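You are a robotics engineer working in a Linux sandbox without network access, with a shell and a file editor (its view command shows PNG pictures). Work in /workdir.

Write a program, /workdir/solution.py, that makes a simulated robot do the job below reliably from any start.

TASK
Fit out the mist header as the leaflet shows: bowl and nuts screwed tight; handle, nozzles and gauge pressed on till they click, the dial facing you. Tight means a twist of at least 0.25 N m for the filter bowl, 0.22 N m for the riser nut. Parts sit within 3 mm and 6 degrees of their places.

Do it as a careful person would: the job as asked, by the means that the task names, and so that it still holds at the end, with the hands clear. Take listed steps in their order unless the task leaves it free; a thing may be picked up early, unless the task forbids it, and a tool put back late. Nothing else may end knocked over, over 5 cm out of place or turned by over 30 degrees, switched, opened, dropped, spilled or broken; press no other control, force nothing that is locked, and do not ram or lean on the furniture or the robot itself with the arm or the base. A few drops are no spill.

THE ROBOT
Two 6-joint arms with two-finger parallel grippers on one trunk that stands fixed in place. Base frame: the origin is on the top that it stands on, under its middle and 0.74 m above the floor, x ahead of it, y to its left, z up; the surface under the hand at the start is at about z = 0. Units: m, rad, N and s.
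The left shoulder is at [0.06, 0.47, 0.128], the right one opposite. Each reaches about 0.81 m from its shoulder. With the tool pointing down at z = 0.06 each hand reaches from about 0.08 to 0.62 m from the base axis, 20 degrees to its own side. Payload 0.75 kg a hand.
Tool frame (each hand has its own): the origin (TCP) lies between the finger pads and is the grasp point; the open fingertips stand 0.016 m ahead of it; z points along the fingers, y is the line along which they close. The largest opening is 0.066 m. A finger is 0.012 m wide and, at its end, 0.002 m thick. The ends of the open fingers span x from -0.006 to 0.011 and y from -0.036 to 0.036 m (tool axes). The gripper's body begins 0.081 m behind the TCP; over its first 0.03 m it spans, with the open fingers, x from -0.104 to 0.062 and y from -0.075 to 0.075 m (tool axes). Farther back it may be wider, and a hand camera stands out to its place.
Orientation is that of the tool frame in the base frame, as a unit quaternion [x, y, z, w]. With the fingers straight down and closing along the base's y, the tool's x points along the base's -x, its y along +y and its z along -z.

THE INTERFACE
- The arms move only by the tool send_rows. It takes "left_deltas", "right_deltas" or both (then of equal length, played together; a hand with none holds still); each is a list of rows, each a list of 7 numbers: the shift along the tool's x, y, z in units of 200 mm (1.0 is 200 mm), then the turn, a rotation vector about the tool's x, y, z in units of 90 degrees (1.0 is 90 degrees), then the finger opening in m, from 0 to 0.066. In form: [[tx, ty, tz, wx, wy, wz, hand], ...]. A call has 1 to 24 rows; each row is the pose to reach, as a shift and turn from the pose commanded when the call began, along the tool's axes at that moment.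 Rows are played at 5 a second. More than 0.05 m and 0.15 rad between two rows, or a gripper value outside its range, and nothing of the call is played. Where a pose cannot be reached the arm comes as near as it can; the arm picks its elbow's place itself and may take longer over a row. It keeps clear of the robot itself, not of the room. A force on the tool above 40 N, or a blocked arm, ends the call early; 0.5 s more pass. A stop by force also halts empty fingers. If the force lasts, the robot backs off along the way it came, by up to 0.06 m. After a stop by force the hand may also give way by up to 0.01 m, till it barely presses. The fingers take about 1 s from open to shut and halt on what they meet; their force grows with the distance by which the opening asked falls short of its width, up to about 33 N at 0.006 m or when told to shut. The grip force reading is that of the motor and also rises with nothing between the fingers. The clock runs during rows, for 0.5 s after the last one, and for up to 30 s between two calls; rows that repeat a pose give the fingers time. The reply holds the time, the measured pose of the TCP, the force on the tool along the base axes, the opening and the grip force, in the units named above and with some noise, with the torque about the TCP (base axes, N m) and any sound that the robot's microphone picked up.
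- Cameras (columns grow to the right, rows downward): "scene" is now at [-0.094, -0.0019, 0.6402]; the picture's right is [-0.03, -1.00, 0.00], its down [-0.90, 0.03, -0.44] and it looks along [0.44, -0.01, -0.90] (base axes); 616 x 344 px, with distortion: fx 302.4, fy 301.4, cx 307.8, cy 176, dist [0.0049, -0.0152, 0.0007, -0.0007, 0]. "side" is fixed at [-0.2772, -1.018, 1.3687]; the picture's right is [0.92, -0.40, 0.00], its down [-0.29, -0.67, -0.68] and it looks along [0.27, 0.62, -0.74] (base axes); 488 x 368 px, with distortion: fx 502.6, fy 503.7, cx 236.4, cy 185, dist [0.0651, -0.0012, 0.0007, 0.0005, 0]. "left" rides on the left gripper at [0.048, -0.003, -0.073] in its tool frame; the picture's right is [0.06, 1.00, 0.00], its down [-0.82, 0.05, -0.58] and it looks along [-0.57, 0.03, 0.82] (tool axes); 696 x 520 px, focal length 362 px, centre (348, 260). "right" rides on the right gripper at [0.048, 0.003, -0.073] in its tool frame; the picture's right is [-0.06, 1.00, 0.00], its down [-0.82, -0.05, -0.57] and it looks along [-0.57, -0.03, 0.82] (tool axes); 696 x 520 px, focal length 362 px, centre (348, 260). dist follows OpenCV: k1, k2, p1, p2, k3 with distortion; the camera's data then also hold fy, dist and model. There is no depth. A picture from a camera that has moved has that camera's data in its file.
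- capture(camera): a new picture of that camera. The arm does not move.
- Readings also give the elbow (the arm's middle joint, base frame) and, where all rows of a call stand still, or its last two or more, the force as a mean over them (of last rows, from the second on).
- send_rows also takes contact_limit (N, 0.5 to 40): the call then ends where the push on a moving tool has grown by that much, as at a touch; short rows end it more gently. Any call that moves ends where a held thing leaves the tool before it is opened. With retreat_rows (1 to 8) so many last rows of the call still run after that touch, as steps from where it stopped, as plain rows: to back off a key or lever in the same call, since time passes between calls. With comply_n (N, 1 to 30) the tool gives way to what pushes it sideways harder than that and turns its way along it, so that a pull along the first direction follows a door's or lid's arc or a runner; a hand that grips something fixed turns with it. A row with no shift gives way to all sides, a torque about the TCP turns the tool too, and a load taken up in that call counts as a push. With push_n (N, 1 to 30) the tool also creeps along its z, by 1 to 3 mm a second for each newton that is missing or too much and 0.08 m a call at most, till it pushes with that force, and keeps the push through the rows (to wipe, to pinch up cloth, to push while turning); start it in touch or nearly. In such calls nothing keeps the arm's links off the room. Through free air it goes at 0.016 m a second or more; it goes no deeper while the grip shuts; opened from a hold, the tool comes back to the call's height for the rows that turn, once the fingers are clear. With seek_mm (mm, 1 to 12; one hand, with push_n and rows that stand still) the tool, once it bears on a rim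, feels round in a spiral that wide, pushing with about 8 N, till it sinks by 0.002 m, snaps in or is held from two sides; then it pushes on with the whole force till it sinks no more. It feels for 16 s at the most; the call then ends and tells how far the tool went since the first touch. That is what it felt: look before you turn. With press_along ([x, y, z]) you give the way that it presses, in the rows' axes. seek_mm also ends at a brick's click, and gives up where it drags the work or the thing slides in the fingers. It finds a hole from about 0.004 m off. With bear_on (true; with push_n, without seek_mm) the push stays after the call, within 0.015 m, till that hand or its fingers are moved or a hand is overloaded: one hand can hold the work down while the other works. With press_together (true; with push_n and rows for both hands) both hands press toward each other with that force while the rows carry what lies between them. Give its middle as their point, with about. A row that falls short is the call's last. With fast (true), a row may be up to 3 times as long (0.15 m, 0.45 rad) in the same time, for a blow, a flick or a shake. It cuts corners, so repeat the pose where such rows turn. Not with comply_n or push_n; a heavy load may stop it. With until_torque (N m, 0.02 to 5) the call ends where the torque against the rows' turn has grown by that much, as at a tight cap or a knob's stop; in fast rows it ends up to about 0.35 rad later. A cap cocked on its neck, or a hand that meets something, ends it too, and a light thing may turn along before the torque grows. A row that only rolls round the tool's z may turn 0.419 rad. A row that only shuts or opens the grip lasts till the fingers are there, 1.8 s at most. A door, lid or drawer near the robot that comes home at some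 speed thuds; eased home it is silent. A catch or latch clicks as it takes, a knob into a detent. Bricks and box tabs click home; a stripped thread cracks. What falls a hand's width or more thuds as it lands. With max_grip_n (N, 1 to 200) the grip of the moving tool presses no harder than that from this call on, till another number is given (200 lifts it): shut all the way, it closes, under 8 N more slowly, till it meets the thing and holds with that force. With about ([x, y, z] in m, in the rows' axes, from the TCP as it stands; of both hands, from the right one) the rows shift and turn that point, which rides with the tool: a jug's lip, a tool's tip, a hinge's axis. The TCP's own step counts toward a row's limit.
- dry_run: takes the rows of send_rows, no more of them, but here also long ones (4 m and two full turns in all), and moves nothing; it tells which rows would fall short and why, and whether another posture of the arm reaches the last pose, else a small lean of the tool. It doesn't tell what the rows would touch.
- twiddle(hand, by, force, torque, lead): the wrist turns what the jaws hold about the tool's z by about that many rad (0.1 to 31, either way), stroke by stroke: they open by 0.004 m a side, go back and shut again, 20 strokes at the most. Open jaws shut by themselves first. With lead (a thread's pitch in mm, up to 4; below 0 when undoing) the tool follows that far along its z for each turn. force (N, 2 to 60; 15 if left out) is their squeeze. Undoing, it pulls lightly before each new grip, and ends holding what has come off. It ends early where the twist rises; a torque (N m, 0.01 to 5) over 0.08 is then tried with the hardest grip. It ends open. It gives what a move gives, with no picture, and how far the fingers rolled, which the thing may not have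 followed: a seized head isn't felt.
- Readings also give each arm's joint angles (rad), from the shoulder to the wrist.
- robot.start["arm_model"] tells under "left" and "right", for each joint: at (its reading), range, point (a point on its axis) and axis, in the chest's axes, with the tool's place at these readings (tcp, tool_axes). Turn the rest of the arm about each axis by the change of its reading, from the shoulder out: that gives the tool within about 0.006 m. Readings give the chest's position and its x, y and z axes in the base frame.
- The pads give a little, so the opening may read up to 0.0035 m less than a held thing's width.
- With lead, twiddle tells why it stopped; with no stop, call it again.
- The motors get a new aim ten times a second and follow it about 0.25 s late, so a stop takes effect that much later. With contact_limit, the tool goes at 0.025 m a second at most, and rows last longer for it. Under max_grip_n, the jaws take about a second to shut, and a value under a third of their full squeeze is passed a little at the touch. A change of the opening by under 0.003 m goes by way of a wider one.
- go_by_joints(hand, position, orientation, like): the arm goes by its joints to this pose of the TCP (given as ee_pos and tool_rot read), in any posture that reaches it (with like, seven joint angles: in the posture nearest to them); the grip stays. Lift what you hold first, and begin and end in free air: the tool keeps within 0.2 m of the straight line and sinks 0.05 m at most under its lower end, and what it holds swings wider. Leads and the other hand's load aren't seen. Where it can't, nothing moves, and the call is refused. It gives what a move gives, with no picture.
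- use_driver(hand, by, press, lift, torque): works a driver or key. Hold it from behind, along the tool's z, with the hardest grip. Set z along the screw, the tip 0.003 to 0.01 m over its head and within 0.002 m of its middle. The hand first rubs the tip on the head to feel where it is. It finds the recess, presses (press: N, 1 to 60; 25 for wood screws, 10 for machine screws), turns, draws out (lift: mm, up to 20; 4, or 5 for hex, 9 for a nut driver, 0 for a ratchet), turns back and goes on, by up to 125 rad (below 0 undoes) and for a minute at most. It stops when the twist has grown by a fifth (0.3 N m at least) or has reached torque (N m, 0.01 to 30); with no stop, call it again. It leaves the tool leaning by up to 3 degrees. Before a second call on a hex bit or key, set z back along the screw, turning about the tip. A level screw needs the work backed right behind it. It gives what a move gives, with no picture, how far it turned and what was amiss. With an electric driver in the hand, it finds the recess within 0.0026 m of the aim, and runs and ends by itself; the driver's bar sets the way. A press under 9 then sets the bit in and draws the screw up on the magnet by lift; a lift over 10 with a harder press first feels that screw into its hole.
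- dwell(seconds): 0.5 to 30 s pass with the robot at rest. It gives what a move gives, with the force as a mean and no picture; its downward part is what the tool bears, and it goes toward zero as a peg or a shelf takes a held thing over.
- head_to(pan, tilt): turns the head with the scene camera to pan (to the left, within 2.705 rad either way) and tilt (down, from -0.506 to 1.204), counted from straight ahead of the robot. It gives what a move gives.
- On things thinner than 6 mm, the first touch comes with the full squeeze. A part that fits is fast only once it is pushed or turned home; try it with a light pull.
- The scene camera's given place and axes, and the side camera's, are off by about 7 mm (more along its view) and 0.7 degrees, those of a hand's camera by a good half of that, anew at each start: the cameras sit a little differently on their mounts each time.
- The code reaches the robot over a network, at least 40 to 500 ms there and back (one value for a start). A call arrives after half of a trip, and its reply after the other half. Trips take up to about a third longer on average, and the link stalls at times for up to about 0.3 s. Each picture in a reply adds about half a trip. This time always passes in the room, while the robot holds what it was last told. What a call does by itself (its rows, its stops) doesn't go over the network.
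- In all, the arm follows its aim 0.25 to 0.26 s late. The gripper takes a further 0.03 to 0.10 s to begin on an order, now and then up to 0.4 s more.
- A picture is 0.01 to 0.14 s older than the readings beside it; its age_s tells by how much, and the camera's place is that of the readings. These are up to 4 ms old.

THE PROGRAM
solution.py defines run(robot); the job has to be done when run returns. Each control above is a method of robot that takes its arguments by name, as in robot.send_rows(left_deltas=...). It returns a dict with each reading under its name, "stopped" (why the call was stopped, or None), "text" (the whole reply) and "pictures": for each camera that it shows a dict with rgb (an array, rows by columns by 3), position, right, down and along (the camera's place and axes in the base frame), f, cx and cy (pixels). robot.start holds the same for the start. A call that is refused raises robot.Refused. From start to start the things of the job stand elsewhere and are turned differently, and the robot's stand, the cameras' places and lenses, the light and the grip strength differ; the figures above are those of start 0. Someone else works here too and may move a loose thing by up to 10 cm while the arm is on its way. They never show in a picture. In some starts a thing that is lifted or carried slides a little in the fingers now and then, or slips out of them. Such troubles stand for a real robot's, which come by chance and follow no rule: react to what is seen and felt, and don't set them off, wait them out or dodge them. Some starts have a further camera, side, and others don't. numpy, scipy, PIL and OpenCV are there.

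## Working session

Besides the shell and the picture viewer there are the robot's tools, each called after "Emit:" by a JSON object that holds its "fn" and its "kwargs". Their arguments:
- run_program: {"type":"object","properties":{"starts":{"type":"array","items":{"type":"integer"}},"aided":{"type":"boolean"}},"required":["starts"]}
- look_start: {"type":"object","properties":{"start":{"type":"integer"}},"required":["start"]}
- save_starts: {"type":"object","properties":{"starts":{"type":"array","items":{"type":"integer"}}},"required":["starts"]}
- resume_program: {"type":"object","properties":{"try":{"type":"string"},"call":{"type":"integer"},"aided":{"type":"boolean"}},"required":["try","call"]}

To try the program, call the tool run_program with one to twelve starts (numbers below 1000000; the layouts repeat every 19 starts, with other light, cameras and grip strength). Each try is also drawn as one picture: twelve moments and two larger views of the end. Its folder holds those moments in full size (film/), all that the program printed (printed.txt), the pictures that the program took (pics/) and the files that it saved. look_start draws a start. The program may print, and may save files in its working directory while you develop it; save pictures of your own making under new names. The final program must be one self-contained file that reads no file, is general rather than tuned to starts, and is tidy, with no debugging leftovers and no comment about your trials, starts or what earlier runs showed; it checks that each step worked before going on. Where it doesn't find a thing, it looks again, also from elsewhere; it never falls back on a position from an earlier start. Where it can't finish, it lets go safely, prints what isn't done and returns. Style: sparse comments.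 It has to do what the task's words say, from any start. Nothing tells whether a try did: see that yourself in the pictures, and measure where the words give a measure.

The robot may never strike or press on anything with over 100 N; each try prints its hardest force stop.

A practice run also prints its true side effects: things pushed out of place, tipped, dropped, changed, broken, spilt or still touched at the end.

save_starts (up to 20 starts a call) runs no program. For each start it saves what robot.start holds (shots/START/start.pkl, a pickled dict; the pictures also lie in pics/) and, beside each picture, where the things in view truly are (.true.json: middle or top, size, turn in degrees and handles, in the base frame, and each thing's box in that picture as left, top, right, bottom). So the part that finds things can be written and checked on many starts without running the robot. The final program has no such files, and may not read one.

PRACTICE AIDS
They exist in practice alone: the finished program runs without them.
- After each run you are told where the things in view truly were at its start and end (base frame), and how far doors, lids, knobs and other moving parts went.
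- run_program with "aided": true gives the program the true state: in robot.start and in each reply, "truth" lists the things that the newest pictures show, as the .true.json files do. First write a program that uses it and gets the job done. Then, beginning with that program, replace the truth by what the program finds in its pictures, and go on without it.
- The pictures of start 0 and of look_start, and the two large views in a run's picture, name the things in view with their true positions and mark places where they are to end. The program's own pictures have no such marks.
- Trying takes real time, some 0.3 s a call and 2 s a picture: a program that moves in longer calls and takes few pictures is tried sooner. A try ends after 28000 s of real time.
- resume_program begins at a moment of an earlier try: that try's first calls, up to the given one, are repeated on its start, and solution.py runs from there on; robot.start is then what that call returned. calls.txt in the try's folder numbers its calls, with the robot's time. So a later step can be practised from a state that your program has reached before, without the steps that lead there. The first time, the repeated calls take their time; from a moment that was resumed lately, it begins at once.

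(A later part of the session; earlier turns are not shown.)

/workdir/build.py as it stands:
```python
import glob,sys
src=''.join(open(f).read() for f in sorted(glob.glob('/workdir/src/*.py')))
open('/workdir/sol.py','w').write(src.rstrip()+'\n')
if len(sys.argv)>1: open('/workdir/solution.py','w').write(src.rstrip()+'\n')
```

```bash
cd /workdir && cat src/k_plan.py src/l_job.py
```

```text
# ---------------------------------------------------------------- planning

DOWN = np.diag([-1.0, 1.0, -1.0])
PAD_X = 2 * MM
TILTS = np.array([0, 7, -7, 14, -14, 21, -21, 28, -28]) * DEG
RELAY_COST = 3.0


def grasp(kind, yaw, tilt):
    """The tool's pose in a part's frame; with tilt above zero the camera's side is the lower."""
    return (upright(Z * kind.grip, yaw) @ pose(turn=-Y * tilt) @ pose(turn=DOWN)
            @ pose((-PAD_X, 0, -kind.ahead)))


def twins(frame, period):
    """The poses in which a part looks the same."""
    return [frame @ pose(turn=Z * yaw) for yaw in np.arange(0, 6.28, period or 15 * DEG)]


def room(body, tool, cloud):
    """How far each solid of body, carried by the tool, keeps from the cloud and the bench."""
    near = carry(inverse(tool), cloud[norm(cloud - carry(tool, -0.08 * Z)) < 0.19])
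    frames = tool @ body.frames
    above = frames[:, 2, 3] - (np.abs(frames[:, 2, :3]) * body.halves).sum(1) + 4 * MM
    return np.minimum(body.distances(near).min(1, initial=0.1), above)


def crowding(rooms):
    """The cost of passing things that closely; the gripper's body wants more room than its fingers."""
    scale = np.where(np.arange(len(rooms)) < 5, 7 * MM, 3 * MM)
    return np.exp(-np.maximum(rooms, -0.01) / scale).max() * 5 + 20 * (rooms.min() < 0)


def strain(arm, tools):
    """The cost of the postures for these poses; infinite if one is out of reach."""
    cost = 0.0
    for tool in tools:
        joints = arm.solve(tool, 0.1, rounds=1)
        if joints is None:
            return np.inf
        cost = max(cost, (np.exp(-(joints[2] - 0.25) / 0.15) + np.exp(-(joints[4] - 0.3) / 0.2)
                          + np.exp((joints[2] - 2.6) / 0.1) + 0.1 * (joints[5] / 2) ** 2))
    return cost


def beside(cloud, kind, seat):
    """The cloud without what a part sits on or over."""
    local = carry(inverse(seat), cloud)
    return cloud[(norm(local[:, :2]) > 0.03) | (local[:, 2] > kind.height)]


class Move:
    """One carry: the arm takes the thing, seen as frame, with hold and brings it to goal."""

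    def __init__(self, arm, thing, frame, hold, goal, x):
        self.arm, self.thing, self.frame, self.hold, self.goal, self.x = arm, thing, frame, hold, goal, x


class Planner:
    """Chooses parts, arms and grasps, and shuns tool poses that have given trouble."""

    def __init__(self, bench, arms):
        self.bench, self.arms, self.shunned = bench, arms, []

    def best_twin(self, arm, kind, frames, hold, rise, cloud, facing=0.0):
        """The cheapest of frames to hold a part at, and up to rise above: (cost, frame)."""
        body, options = gripper(kind.opening), []
        for frame in frames:
            tool = frame @ hold
            misses = [gap(tool, other) for hand, other in self.shunned if hand is arm]
            cost = sum(3 * np.exp(-(norm(miss[:3]) / 0.04) ** 2 - (norm(miss[3:]) / 0.6) ** 2) for miss in misses)
            options.append((cost + facing * (1 + tool[0, 0]) + strain(arm, [tool, moved(tool, rise * Z)]), frame))
        best = (np.inf, None)
        for cost, frame in sorted(options, key=lambda option: option[0]):
            if cost >= best[0]:
                break
            cost += max(crowding(room(body, moved(frame @ hold, up * Z), cloud)) for up in (0, rise / 2, rise))
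            best = cheapest([best, (cost, frame)])
        return best

    def next_move(self, kind, xs):
        """The next carry toward filling the places xs: straight there, or to a spot on the way."""
        bench, things = self.bench, [thing for thing in self.bench.loose if thing.kind is kind]
        holds = [(0.5 * (tilt / (14 * DEG)) ** 2, grasp(kind, yaw, tilt))
                 for tilt in TILTS for yaw in ((0, np.pi) if kind.period else (0,))]

        @lru_cache(None)
        def taking(thing, arm, i):
            return self.best_twin(arm, kind, twins(thing.frame, kind.period), holds[i][1],
                                  kind.clearing, bench.cloud(thing))

        @lru_cache(None)
        def fitting(x, arm, i):
            seat = bench.seat(kind, x)
            return self.best_twin(arm, kind, twins(seat, kind.period), holds[i][1],
                                  max(kind.entry + 12 * MM, kind.clearing), beside(bench.cloud(), kind, seat), 0.2)

        def best_hold(*ends):
            best = (np.inf, None)
            for i, (lean, _) in enumerate(holds):
                for arm in self.arms:
                    cost = lean
                    for end, where in ends:
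                        cost += end(where, arm, i)[0] if cost < best[0] else 0
                    best = cheapest([best, (cost, (arm, i))])
            return best

        @lru_cache(None)
        def cost(thing, x):
            direct = best_hold((taking, thing), (fitting, x))[0]
            if direct < RELAY_COST:
                return direct, False
            return min((direct, False), (best_hold((taking, thing))[0] + best_hold((fitting, x))[0] + RELAY_COST, True))

        pairings = [list(zip(things, order)) for order in permutations(xs, min(len(things), len(xs)))]
        pairs = min(pairings, key=lambda pairs: sum(min(cost(*pair)[0], 100) for pair in pairs))
        thing, x = min(pairs, key=lambda pair: cost(*pair))
        if cost(thing, x)[0] > 25:
            raise Trouble(f"there is no room to handle the {kind.name}")
        if cost(thing, x)[1]:
            arm, i = best_hold((taking, thing))[1]
            spot = self.free_spot(kind, arm, holds[i][1], best_hold((fitting, x))[1][0], thing)
            return Move(arm, thing, taking(thing, arm, i)[1], holds[i][1], spot, None)
        arm, i = best_hold((taking, thing), (fitting, x))[1]
        return Move(arm, thing, taking(thing, arm, i)[1], holds[i][1], fitting(x, arm, i)[1], x)

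    def free_spot(self, kind, arm, hold, taker, thing=None):
        """A pose on the open bench where arm can set a part down and taker can take it well."""
        cloud, options = self.bench.cloud(thing), []
        for at in GRID[35:130:6, 55:260:6].reshape(-1, 3):
            tool = upright(at) @ grasp(kind, 0, 0)
            far = max(norm(hand.chain.wrist(tool)) for hand in (arm, taker))
            free = norm(cloud[:, :2] - at[:2]).min() - kind.radius
            if far < 0.6 and free > 12 * MM:
                options.append((np.exp((far - 0.57) / 0.02) + 3 * np.exp(-free / 0.02), upright(at)))
        best = (np.inf, None)
        for cost, spot in sorted(options, key=lambda option: option[0])[:8]:
            for frame in twins(spot, 30 * DEG) if kind.period else [spot]:
                frames = [frame] if kind.period else twins(frame, 0)
                put, goal = self.best_twin(arm, kind, frames, hold, kind.clearing, cloud)
                take = min(self.best_twin(taker, kind, frames, grasp(kind, yaw, 0), kind.clearing, cloud)[0]
                           for yaw in ((0, np.pi) if kind.period else (0,)))
                best = cheapest([best, (cost + put + take, goal)])
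        if best[0] > 25:
            raise Trouble(f"there is no free spot for the {kind.name}")
        return best[1]

    def stroke(self, arm, kind, seat, tilt):
        """The tilt and the range of yaws about seat in which the hand can turn a part farthest."""
        body, cloud = gripper(kind.width + 10 * MM), beside(self.bench.cloud(), kind, seat)

        def free(yaw, lean):
            tools = [moved(seat, up * Z) @ grasp(kind, yaw, lean) for up in (-2 * MM, kind.travel)]
            joints = [arm.solve(tool, 0.08, rounds=2) for tool in tools]
            if any(angles is None for angles in joints) or room(body, tools[0], cloud).min() < 1.5 * MM:
                return None
            return joints[0][5]

        best = (0.0, (tilt, 0.0, 0.0))
        for lean in np.linspace(tilt, 0, int(round(abs(tilt) / (3.5 * DEG))) + 1):
            if free(0, lean) is None:
                break
            ends = []
            for step in (-0.1, 0.1):
                yaw, roll = 0.0, free(0, lean)
                while (ahead := free(yaw + step, lean)) is not None and abs(ahead - roll) < 1:
                    yaw, roll = yaw + step, ahead
                ends.append(yaw)
            best = cheapest([best, (ends[0] - ends[1], (lean, *ends))])
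        return best[1]


def sweep(chain, start, goal):
    """Joint angles from start to goal, in steps that one row may take."""
    path = start + np.linspace(0, 1, 9)[:, None] * (goal - start)
    tools = [chain.forward(joints) for joints in path]
    steps = np.array([gap(a, b) for a, b in zip(tools, tools[1:])])
    count = int(8 * max(norm(steps[:, :3]).max() / 0.03, norm(steps[:, 3:]).max() / 0.11)) + 1
    return list(start + np.linspace(0, 1, count + 1)[1:, None] * (goal - start))


def route(arm, goal, cloud):
    """A path to goal that goes up, over and down, well clear of things."""
    start, body = arm.tool, gripper(max(arm.opening, arm.gap))
    if arm.load:
        body += arm.load.kind.shape.at(arm.held)

    def over(end, height, reach):
        rise = height - end[2, 3]
        return pulled_in(arm.chain, moved(end, Z * rise), max(
            reach, norm(arm.chain.wrist(end)) - 0.3 * rise - 0.585 + reach))

    best, lowest = (np.inf, None), max(start[2, 3], goal[2, 3])
    for reach in (0.585, 0.5, 0.4):
        for height in np.arange(lowest, max(lowest + 0.01, 0.33), 0.03):
            if best[0] < 0.01 * (height - lowest) / (10 * MM) + 0.3:
                break
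            top = over(goal, height, reach)
            up = arm.straight(start, over(start, height, reach), 20 * MM)
            down = [arm.solve(top)] + arm.straight(top, goal, 15 * MM)
            if any(joints is None for joints in up + down):
                continue
            across, down = sweep(arm.chain, up[-1], down[0]), down[1:]
            cost = 0.01 * (len(up) + len(across) + len(down))
            for joints in across + up + down:
                if cost < best[0]:
                    tool = arm.true_pose(joints)
                    away = min(norm(tool[:3, 3] - end[:3, 3]) for end in (start, goal))
                    spare = room(body, tool, cloud).min()
                    cost += np.exp(-max(spare, -0.01) / min(1 * MM + 0.1 * away, 8 * MM)) * min(away / 0.02, 1) * 4
            best = cheapest([best, (cost, up + across + down)])
    if best[1] is None:
        raise Trouble("there is no way there")
    return best[1]


# ---------------------------------------------------------------- the job

THREAD = 6 * np.pi


class Job:
    def __init__(self, robot):
        self.robot, self.arms = robot, [Arm(robot, hand) for hand in ("left", "right")]
        self.bench = self.planner = self.busy = None
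        self.todo = {kind: list(xs) for kind, xs in STEPS.items()}

    # ---- getting about

    def travel(self, arm, goal):
        if self.busy not in (None, arm):
            self.park(self.busy)
        self.busy = arm
        arm.regain_aim()
        arm.play(route(arm, goal, self.bench.cloud() if self.bench else np.zeros((0, 3))))

    def park(self, arm):
        self.travel(arm, pose((0.2, 0.52 * arm.side, 0.3), DOWN))
        self.busy = None

    def rise(self, arm, height):
        """Lifts the tool straight, as far as it reaches."""
        path = arm.straight(arm.tool, moved(arm.tool, height * Z), 8 * MM)
        path = [joints for joints in path if joints is not None]
        if path:
            arm.play(path)

    # ---- looking

    def scene_view(self, pan, tilt=1.05):
        self.robot.head_to(pan=pan, tilt=tilt)
        view = View(self.robot.capture(camera="scene")["pictures"]["scene"], unsure=8)
        view.free = uncovered(view, joined(arm.shape for arm in self.arms)) > 0
        return view

    def find_header(self):
        for pan, tilt in ((0, 1.05), (0.25, 0.95), (-0.25, 1.15)):
            view = self.scene_view(pan, tilt)
            header = spot_header(view)
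            leaflet = None if header is None else spot_leaflet(view, header)
            if leaflet is not None:
                self.bench = Bench(header, leaflet)
                self.planner = Planner(self.bench, self.arms)
                return self.bench.search(view)
        raise Trouble("the header and its leaflet weren't found")

    def look_down(self, arm, at, yaw):
        self.travel(arm, pulled_in(arm.chain, upright(at, yaw) @ pose(turn=DOWN), 0.57))
        return arm.look()

    def calibrate(self, arm):
        """Learns how the arm misreads, from views of the header in several postures."""
        mounted, found = arm.find_mount(self.robot.start["pictures"][arm.hand]), 0
        if not mounted and not arm.find_mount(self.robot.capture(camera=arm.hand)["pictures"][arm.hand]):
            raise Trouble(f"the {arm.hand} fingers weren't found in their camera")
        for x, yaw, z in ((60, 0, 0.2), (150, -50, 0.17), (150, 35, 0.16), (100, -20, 0.22), (200, 0, 0.2)):
            view = self.look_down(arm, carry(self.bench.header, (-x * arm.side * MM, -0.02, z)), yaw * arm.side * DEG)
            if arm.find_self(view, self.bench.header, self.bench.shapes()):
                found += 1
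                self.bench.update(view)
            if found == 3:
                return
        raise Trouble(f"the {arm.hand} hand's camera didn't find the header")

    def survey(self, kinds):
        """Looks from more and more places till no part of these kinds is missing."""
        def views():
            if self.busy:
                self.park(self.busy)
            for pan in (0, 0.5, -0.5):
                yield self.scene_view(pan)
            for x, y in ((0.42, 0.18), (0.12, 0.15), (0.42, 0.42), (0.25, 0.05)):
                for arm in self.arms:
                    yield self.look_down(arm, (x, y * arm.side, 0.25), np.pi * (x < 0.2) * 0.6 * -arm.side)

        looks = views()
        while any(self.bench.missing(kind) > 0 for kind in kinds) and (view := next(looks, None)):
            self.bench.update(view)

    def look_at_work(self, arm):
        """Finds the tool by the header and the load in the fingers; gives how far the load moved."""
        before, view = arm.tool @ arm.held, arm.look()
        found = arm.find_self(view, self.bench.header, self.bench.shapes())
        if not arm.find_load(view, self.bench.fixtures + self.bench.shapes()):
            raise Trouble(f"the {arm.load.kind.name} isn't in the fingers as it should be")
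        return norm(gap(before, arm.tool @ arm.held)[:3]) if found else np.inf

    # ---- handling a part

    def take(self, move):
        arm, thing, bench = move.arm, move.thing, self.bench
        kind, thing.frame, arm.opening = thing.kind, move.frame, thing.kind.opening
        tool = thing.frame @ move.hold
        self.travel(arm, pulled_in(arm.chain, moved(tool, Z * max(0.13 - tool[2, 3], 0.06)), 0.59))
        bench.update(arm.look())
        if thing not in bench.loose or norm(gap(move.frame, thing.frame)[:3]) > 25 * MM:
            raise Trouble(f"the {kind.name} isn't where it was")
        for _ in range(3):
            before = thing.frame
            self.travel(arm, moved(before @ move.hold, kind.clearing * Z))
            if not bench.check(arm.look(), thing, rise=1.0):
                if thing in bench.loose:
                    bench.loose.remove(thing)
                raise Trouble(f"the {kind.name} isn't where it was")
            if norm(gap(before, thing.frame)[:2]) < 3 * MM:
                break
        tool = thing.frame @ move.hold
        if room(gripper(kind.opening), tool, bench.cloud(thing)).min() < -2 * MM:
            raise Trouble(f"there is no room to take the {kind.name} this way")
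        arm.line(moved(tool, Z * (kind.clearing - 4 * MM)))
        arm.line(tool)
        if norm(gap(arm.tool, tool)[:3]) > 3 * MM:
            raise Trouble(f"the fingers didn't get round the {kind.name}")
        arm.fingers(0.0)
        if not -4 * MM < arm.gap - kind.width < 2.5 * MM:
            raise Trouble(f"the fingers didn't get hold of the {kind.name}")
        held = inverse(arm.tool) @ thing.frame
        arm.load, arm.held = thing, moved(held, -carry(held, kind.grip * Z) * Y)
        bench.loose.remove(thing)
        self.rise(arm, 30 * MM)
        if not arm.find_load(arm.look(), bench.fixtures + bench.shapes()):
            raise Trouble(f"the {kind.name} isn't in the fingers as it should be")

    @staticmethod
    def height(arm, goal):
        return (arm.tool @ arm.held)[2, 3] - goal[2, 3]

    @staticmethod
    def carrying(arm, goal, up, aside=(0, 0)):
        """The tool's pose that has the load's foot so far above goal."""
        return moved(goal, (*aside, up)) @ inverse(arm.held)

    def let_go(self, arm, frame, among):
        thing = arm.load
        arm.relax()
        thing.frame, thing.unsure, arm.load = frame, 3.0, None
        among.append(thing)
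        arm.fingers(thing.kind.opening)

    def set_down(self, arm, spot):
        """Stands the load on the bench."""
        thing = arm.load
        self.travel(arm, self.carrying(arm, spot, 15 * MM))
        arm.find_load(arm.look(), self.bench.fixtures + self.bench.shapes())
        arm.line(self.carrying(arm, spot, 5 * MM))
        arm.line(self.carrying(arm, spot, -3 * MM), 2 * MM)
        self.let_go(arm, spot, self.bench.loose)
        self.rise(arm, thing.kind.clearing)
        if not self.bench.check(arm.look(), thing):
            raise Trouble(f"the {thing.kind.name} didn't stay where it was set down")

    def line_up(self, arm, seat):
        entry = arm.load.kind.entry
        for up in (11, 5, 5, 5):
            arm.line(self.carrying(arm, seat, entry + up * MM))
            if self.look_at_work(arm) < 1.5 * MM and up < 11:
                return
        raise Trouble("the hand's place over the header isn't clear")

    def lower(self, arm, seat):
        """Slides the load down as far as it goes freely; where it catches, tries a little aside."""
        kind, aside, catches = arm.load.kind, np.zeros(2), 0
        while (before := self.height(arm, seat)) > kind.travel + 2 * MM:
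            aim = max(before - (10 + catches / 2) * MM, kind.travel - 4 * MM)
            arm.line(self.carrying(arm, seat, aim, aside), 4 * MM)
            now = self.height(arm, seat)
            if now > kind.travel + 2 * MM and before - now < 2 * MM:
                catches += 1
                if catches > 10:
                    return False
                aside = 0.7 * MM * np.sqrt(catches - 1) * np.array([np.cos(2.4 * catches), np.sin(2.4 * catches)])
                arm.line(self.carrying(arm, seat, now + 4 * MM, aside))
        return True

    def press(self, arm, seat):
        """Presses the load on, harder and harder, till it clicks and is home."""
        aim, clicked = self.height(arm, seat), False
        for _ in range(12):
            aim -= 3 * MM
            clicked |= "snap" in arm.play([arm.solve(self.carrying(arm, seat, aim))])["text"]
            if arm.force[2] > (16 if clicked else 30):
                break
        return clicked

    def screw(self, arm, seat, tilt):
        """Turns the part that rests on its thread, stroke by stroke, till it is tight."""
        kind, turned, near = arm.load.kind, 0.0, False
        thing, (lean, low, high) = arm.load, self.planner.stroke(arm, kind, seat, tilt)
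        if high - low < 0.35:
            raise Trouble(f"there is no room to turn the {kind.name}")

        def tool(yaw, press=0.0, lean=lean):
            return moved(seat, Z * (kind.travel * max(1 - turned / THREAD, 0) - press)) @ grasp(kind, yaw, lean)

        def swing(start, end, step=0.13, press=0.0, **options):
            yaws = np.linspace(start, end, int(abs(end - start) / step) + 2)[1:]
            return arm.play([arm.solve(tool(yaw, press)) for yaw in yaws], **options)

        def loosen():
            arm.relax()
            arm.load = None
            arm.fingers(kind.width + 10 * MM)
            arm.regain_aim()

        loosen()
        arm.line(tool(0))
        yaw, running, tight = 0.0, [], False
        for _ in range(70):
            start = high if not near else min(high, max(yaw, low + 1.2))
            swing(yaw, start)
            arm.fingers(0.0)
            if abs(arm.gap - kind.width) > 4 * MM:
                raise Trouble(f"the fingers didn't get hold of the {kind.name}")
            yaw, offset = start, gap(tool(start), arm.tool)[:2]
            while yaw > low + 0.03 and not tight:
                near |= turned > THREAD - 0.3
                step = min(0.035 if near else min(1.0, THREAD - 0.25 - turned), yaw - low)
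                stopped = swing(yaw, yaw - step, 0.1, 2 * MM, **({} if near else {"until_torque": 0.2}))["stopped"]
                went = yaw - (yaw - step + wrap(yaw_of(arm.tool @ inverse(tool(yaw - step)))))
                yaw, turned = yaw - (went if stopped else step), turned + went
                twist = arm.torque[2] - np.median(running or [0.1])
                tight = twist > kind.tight + 0.09
                if twist < 0.08 and not stopped:
                    running.append(float(arm.torque[2]))
                if stopped or norm(gap(tool(yaw), arm.tool)[:2] - offset) > 3.5 * MM:
                    near |= bool(stopped)
                    break
            loosen()
            if tight or turned > 1.6 * THREAD:
                break
        swing(yaw, 0)
        arm.line(tool(0, lean=tilt))
        thing.frame = seat
        return tight

    def fit_on(self, move):
        """Brings the load to its seat and makes it fast there."""
        arm, thing, seat, kind = move.arm, move.thing, move.goal, move.thing.kind
        self.travel(arm, self.carrying(arm, seat, kind.entry + 12 * MM))
        for _ in range(3):
            self.line_up(arm, seat)
            if self.lower(arm, seat) and (not kind.clicks or self.press(arm, seat)):
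                break
        else:
            arm.line(self.carrying(arm, seat, kind.entry + 12 * MM))
            raise Trouble(f"the {kind.name} didn't go on")
        if kind.tight:
            tight = self.screw(arm, seat, np.arcsin(-(seat @ move.hold)[2, 0]))
            self.bench.fitted.append(thing)
            self.rise(arm, kind.entry + 12 * MM)
            if not tight:
                raise Trouble(f"the {kind.name} didn't come tight")
        else:
            self.let_go(arm, seat, self.bench.fitted)
            self.rise(arm, kind.clearing)
        self.confirm(arm, thing)

    def confirm(self, arm, thing):
        view = arm.look()
        arm.find_self(view, self.bench.header, self.bench.shapes())
        found = self.bench.match(view, thing, 2, rise=3, lean=2)
        miss = gap(thing.frame, found.frame)
        return found.good(0.4) and norm(miss[:3]) < 3.5 * MM and norm(miss[3:]) < 6 * DEG

    # ---- the steps

    def fit_next(self, kind):
        self.survey([kind])
        if not any(thing.kind is kind for thing in self.bench.loose):
            raise Trouble(f"no {kind.name} was found")
        move = self.planner.next_move(kind, self.todo[kind])
        self.take(move)
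        if move.x is None:
            self.set_down(move.arm, move.goal)
        else:
            self.fit_on(move)
            self.todo[kind].remove(move.x)

    def work(self):
        for arm in self.arms:
            self.park(arm)
        self.find_header()
        for arm in self.arms:
            self.calibrate(arm)
        self.survey(STEPS)
        for kind, xs in self.todo.items():
            troubles = 0
            while xs:
                try:
                    self.fit_next(kind)
                except Trouble:
                    troubles += 1
                    if troubles > 3:
                        raise
                    self.recover()
        self.park(self.busy)

    def recover(self):
        arm = self.busy
        if arm is None:
            return
        arm.regain_aim()
        if arm.load:
            self.rise(arm, 30 * MM)
            self.set_down(arm, self.planner.free_spot(arm.load.kind, arm, inverse(arm.held), arm))
        else:
            arm.fingers(min(max(arm.opening, arm.gap + 12 * MM), OPEN))
            self.rise(arm, 60 * MM)


def run(robot):
    job = Job(robot)
    try:
        job.work()
    except Trouble as trouble:
        print("Stopped:", trouble)
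```

```bash
cd /workdir && python3 build.py && cat solution.py && cat rec.py && cat plan1.py
```

```text
import sys; sys.path.insert(0,'/workdir'); from dev import run
"""dev: recorder around the robot"""
import pickle,os,re,time,numpy as np
np.set_printoptions(linewidth=220,suppress=True,precision=1)
class Recorder:
    def __init__(s,robot):
        s.r=robot; s.start=robot.start; s.Refused=robot.Refused; s.calls=[]; s.truth=robot.start.get('truth'); s.f=open('log.txt','w'); s.t=0
        m=re.search(r'start(\d+)',os.getcwd()); s.n=int(m.group(1)) if m else -1
    def log(s,*a): print(f'[{len(s.calls)} {s.t:.0f}]',*a,file=s.f,flush=True)
    def __getattr__(s,name):
        def call(**k):
            try: r=getattr(s.r,name)(**k)
            except s.Refused as e:
                s.calls.append((name,k,e.args)); s.log('REFUSED',name,e); raise
            s.calls.append((name,k,r)); s.t=r.get('time',s.t)
            if r.get('truth') is not None and name=='capture': s.truth=r['truth']
            extra=[l for l in r['text'].split('\n') if not re.match(r'(time|(left|right)_(ee_pos|tool_rot|force|ft_torque|finger_gap|finger_force|joint angles|elbow)|chest position|chest axes|head pan, tilt|(left|right)_mean force|(left|right) joints allow[^:]*|stops so far):',l)] if name!='capture' else []
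            if extra or r.get('stopped'): s.log('  <',name,{a:b for a,b in k.items() if 'deltas' not in a and a not in('position','orientation','like')},r.get('stopped'),extra)
            return r
        return call
    def save(s):
        s.f.flush(); pickle.dump({'calls':s.calls,'start':s.start},open('rec.pkl','wb'))
from data import *
import time,sys
for s in map(int,sys.argv[1:]):
    t0=time.time(); st=pickle.load(open(f'shots/{s}/start.pkl','rb')); arms=[Arm(Fk(st),h) for h in('left','right')]; H=Hs[s]
    v=View(st['pictures']['scene']); H2=spot_header(v); B=Bench(H,H@inverse(H2)@spot_leaflet(v,H2)); P=Planner(B,arms); B.loose=[Thing(k,f) for k,f in things(s)]
    v.camera=H@inverse(H2)@v.camera; B.note_stands(v); o=f'{s}: '
    for k,xs in STEPS.items():
        xs=list(xs); n=0
        while xs:
            try: m=P.next_move(k,xs)
            except Trouble as e: o+=f'[{e}] '; break
            tilt=np.arcsin(-m.hold[2,0]); o+=f'{k.name[:3]}:{m.arm.hand[0]}{tilt/DEG:.0f}'; m.thing.frame=m.goal
            if m.x is None:
                o+='>R(%.0f,%.0f) '%tuple(m.goal[:2,3]/MM); n+=1
                if n>3: break
                continue
            B.loose.remove(m.thing)
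            if k.tight: l,a,b=P.stroke(m.arm,k,m.goal,tilt); o+='(%.0f,%.1f)'%(l/DEG,b-a)
            B.fitted.append(m.thing); xs.remove(m.x); o+=' '
    print(o,round(time.time()-t0),flush=True)
```

Emit:
{"fn": "run_program", "kwargs": {"starts": [2,10,6], "aided": true}}

```text
start 2: the program ran to its end; ended at 1249 s after 589 calls; force stops 0; side effects: none; picture: runs/016_start2/film.png
truly, at the start (base frame, m): filter seal middle [0.211, 0.289, 0.021], turned -101.0 degrees; filter screen middle [0.332, 0.108, 0.039], turned -164.0 degrees; riser middle [0.284, -0.149, 0.056], turned -91.0 degrees; riser middle [0.283, -0.194, 0.056], turned -91.0 degrees; riser middle [0.283, -0.239, 0.056], turned -91.0 degrees; valve handle middle [0.307, 0.317, 0.01], turned 109.0 degrees; filter bowl middle [0.172, 0.173, 0.043], turned -28.0 degrees; pressure gauge middle [0.18, -0.088, 0.04], turned 16.0 degrees; riser nut middle [0.555, -0.24, 0.01], turned -138.0 degrees; mist nozzle middle [0.345, -0.449, 0.016], turned -25.0 degrees; riser nut middle [0.16, -0.34, 0.01], turned 70.0 degrees; mist nozzle middle [0.174, -0.254, 0.016], turned -45.0 degrees; riser nut middle [0.399, -0.393, 0.01], turned -30.0 degrees; mist nozzle middle [0.464, -0.246, 0.016], turned -46.0 degrees; leaflet middle [0.604, 0.085, 0.133], turned -101.0 degrees; fittings block middle [0.283, -0.159, 0.011], turned -91.0 degrees
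truly, at the end (base frame, m): filter seal middle [0.39, 0.105, 0.066], turned -89.0 degrees; filter screen middle [0.39, 0.105, 0.103], turned -164.0 degrees; riser middle [0.39, -0.05, 0.113], turned -108.0 degrees; riser middle [0.391, -0.19, 0.113], turned -167.0 degrees; riser middle [0.39, -0.12, 0.113], turned -138.0 degrees; valve handle middle [0.307, 0.317, 0.01], turned 109.0 degrees; filter bowl middle [0.39, 0.105, 0.111], turned 25.0 degrees; pressure gauge middle [0.18, -0.088, 0.04], turned 16.0 degrees; riser nut middle [0.39, -0.05, 0.078], turned 159.0 degrees; mist nozzle middle [0.345, -0.449, 0.016], turned -25.0 degrees; riser nut middle [0.39, -0.19, 0.078], turned -2.0 degrees; mist nozzle middle [0.174, -0.254, 0.016], turned -45.0 degrees; riser nut middle [0.39, -0.12, 0.078], turned -81.0 degrees; mist nozzle middle [0.464, -0.246, 0.016], turned -46.0 degrees; fittings block middle [0.282, -0.162, 0.011], turned -91.0 degrees; seal rest middle [0.209, 0.29, 0.009], turned -98.0 degrees
trouble at call 475 a move was refused (row 1 steps farther than a row can; nothing moved)
trouble at call 513 no nut was found
trouble at call 551 no nut was found
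trouble at call 589 no nut was found
Stopped: no nut was found

start 10: the program ran to its end; ended at 1284 s after 704 calls; force stops 0; side effects: none; picture: runs/016_start10/film.png
truly, at the start (base frame, m): filter seal middle [0.25, 0.303, 0.021], turned -125.0 degrees; filter screen middle [0.278, 0.208, 0.039], turned -88.0 degrees; riser middle [0.182, -0.005, 0.056], turned -105.0 degrees; riser middle [0.17, -0.049, 0.056], turned -105.0 degrees; riser middle [0.158, -0.092, 0.056], turned -105.0 degrees; valve handle middle [0.195, 0.158, 0.01], turned -103.0 degrees; filter bowl middle [0.489, 0.41, 0.043], turned -116.0 degrees; pressure gauge middle [0.461, 0.141, 0.04], turned 110.0 degrees; riser nut middle [0.479, -0.299, 0.01], turned -19.0 degrees; mist nozzle middle [0.288, -0.107, 0.016], turned 127.0 degrees; riser nut middle [0.413, -0.255, 0.01], turned -165.0 degrees; mist nozzle middle [0.13, -0.248, 0.016], turned 148.0 degrees; riser nut middle [0.4, -0.321, 0.01], turned -43.0 degrees; mist nozzle middle [0.281, -0.285, 0.016], turned -106.0 degrees; seal rest middle [0.25, 0.303, 0.009], turned -125.0 degrees; fittings block middle [0.18, -0.015, 0.011], turned -105.0 degrees
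truly, at the end (base frame, m): filter seal middle [0.389, 0.155, 0.066], turned -125.0 degrees; filter screen middle [0.39, 0.156, 0.103], turned -58.0 degrees; riser middle [0.39, 0.0, 0.114], turned -61.0 degrees; riser middle [0.39, -0.07, 0.113], turned 179.0 degrees; riser middle [0.39, -0.14, 0.113], turned -166.0 degrees; valve handle middle [0.39, 0.24, 0.076], turned -90.0 degrees; filter bowl middle [0.39, 0.155, 0.111], turned -180.0 degrees; pressure gauge middle [0.074, 0.177, 0.02], turned -149.0 degrees; riser nut middle [0.39, 0.0, 0.078], turned 58.0 degrees; mist nozzle middle [0.39, 0.0, 0.167], turned 156.0 degrees; riser nut middle [0.39, -0.14, 0.078], turned 99.0 degrees; mist nozzle middle [0.389, -0.071, 0.167], turned 55.0 degrees; riser nut middle [0.39, -0.07, 0.078], turned -69.0 degrees; mist nozzle middle [0.39, -0.14, 0.167], turned -122.0 degrees; fittings block middle [0.179, -0.014, 0.011], turned -105.0 degrees; seal rest middle [0.249, 0.302, 0.009], turned -125.0 degrees
trouble at call 641 the fingers didn't get round the gauge
trouble at call 694 a move was refused (row 1 steps farther than a row can; nothing moved)
trouble at call 704 the gauge didn't stay where it was set down
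Stopped: the gauge didn't stay where it was set down

start 6: the program ran to its end; ended at 268 s after 177 calls; force stops 0; side effects: none; picture: runs/016_start6/film.png
truly, at the start (base frame, m): filter seal middle [0.092, 0.282, 0.021], turned -63.0 degrees; filter screen middle [0.097, 0.196, 0.039], turned 126.0 degrees; riser middle [0.175, -0.118, 0.056], turned -102.0 degrees; riser middle [0.166, -0.162, 0.056], turned -102.0 degrees; riser middle [0.156, -0.206, 0.056], turned -102.0 degrees; valve handle middle [0.401, 0.251, 0.01], turned 131.0 degrees; filter bowl middle [0.181, 0.093, 0.043], turned 55.0 degrees; pressure gauge middle [0.028, 0.185, 0.04], turned -121.0 degrees; riser nut middle [0.161, -0.3, 0.01], turned 145.0 degrees; mist nozzle middle [0.383, -0.123, 0.016], turned 29.0 degrees; riser nut middle [-0.005, -0.322, 0.01], turned 17.0 degrees; mist nozzle middle [0.263, -0.242, 0.016], turned 67.0 degrees; riser nut middle [0.095, 0.042, 0.01], turned 166.0 degrees; mist nozzle middle [0.419, -0.161, 0.016], turned -88.0 degrees; fittings block middle [0.173, -0.128, 0.011], turned -102.0 degrees; leaflet middle [0.554, 0.115, 0.133], turned -93.0 degrees
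truly, at the end (base frame, m): filter seal middle [0.419, 0.435, 0.003], turned -50.0 degrees; filter screen middle [0.097, 0.196, 0.039], turned 126.0 degrees; riser middle [0.175, -0.118, 0.056], turned -102.0 degrees; riser middle [0.166, -0.162, 0.056], turned -102.0 degrees; riser middle [0.156, -0.206, 0.056], turned -102.0 degrees; valve handle middle [0.401, 0.251, 0.01], turned 131.0 degrees; filter bowl middle [0.181, 0.093, 0.043], turned 55.0 degrees; pressure gauge middle [0.028, 0.185, 0.04], turned -121.0 degrees; riser nut middle [0.161, -0.3, 0.01], turned 145.0 degrees; mist nozzle middle [0.383, -0.123, 0.016], turned 29.0 degrees; riser nut middle [-0.005, -0.322, 0.01], turned 17.0 degrees; mist nozzle middle [0.263, -0.242, 0.016], turned 67.0 degrees; riser nut middle [0.095, 0.042, 0.01], turned 166.0 degrees; mist nozzle middle [0.419, -0.161, 0.016], turned -88.0 degrees; leaflet middle [0.554, 0.115, 0.133], turned -93.0 degrees; seal rest middle [0.092, 0.282, 0.009], turned -63.0 degrees
trouble at call 146 the seal didn't go on
trouble at call 161 the fingers didn't get round the seal
trouble at call 169 the fingers didn't get round the seal
trouble at call 177 the fingers didn't get round the seal
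Stopped: the fingers didn't get round the seal
```

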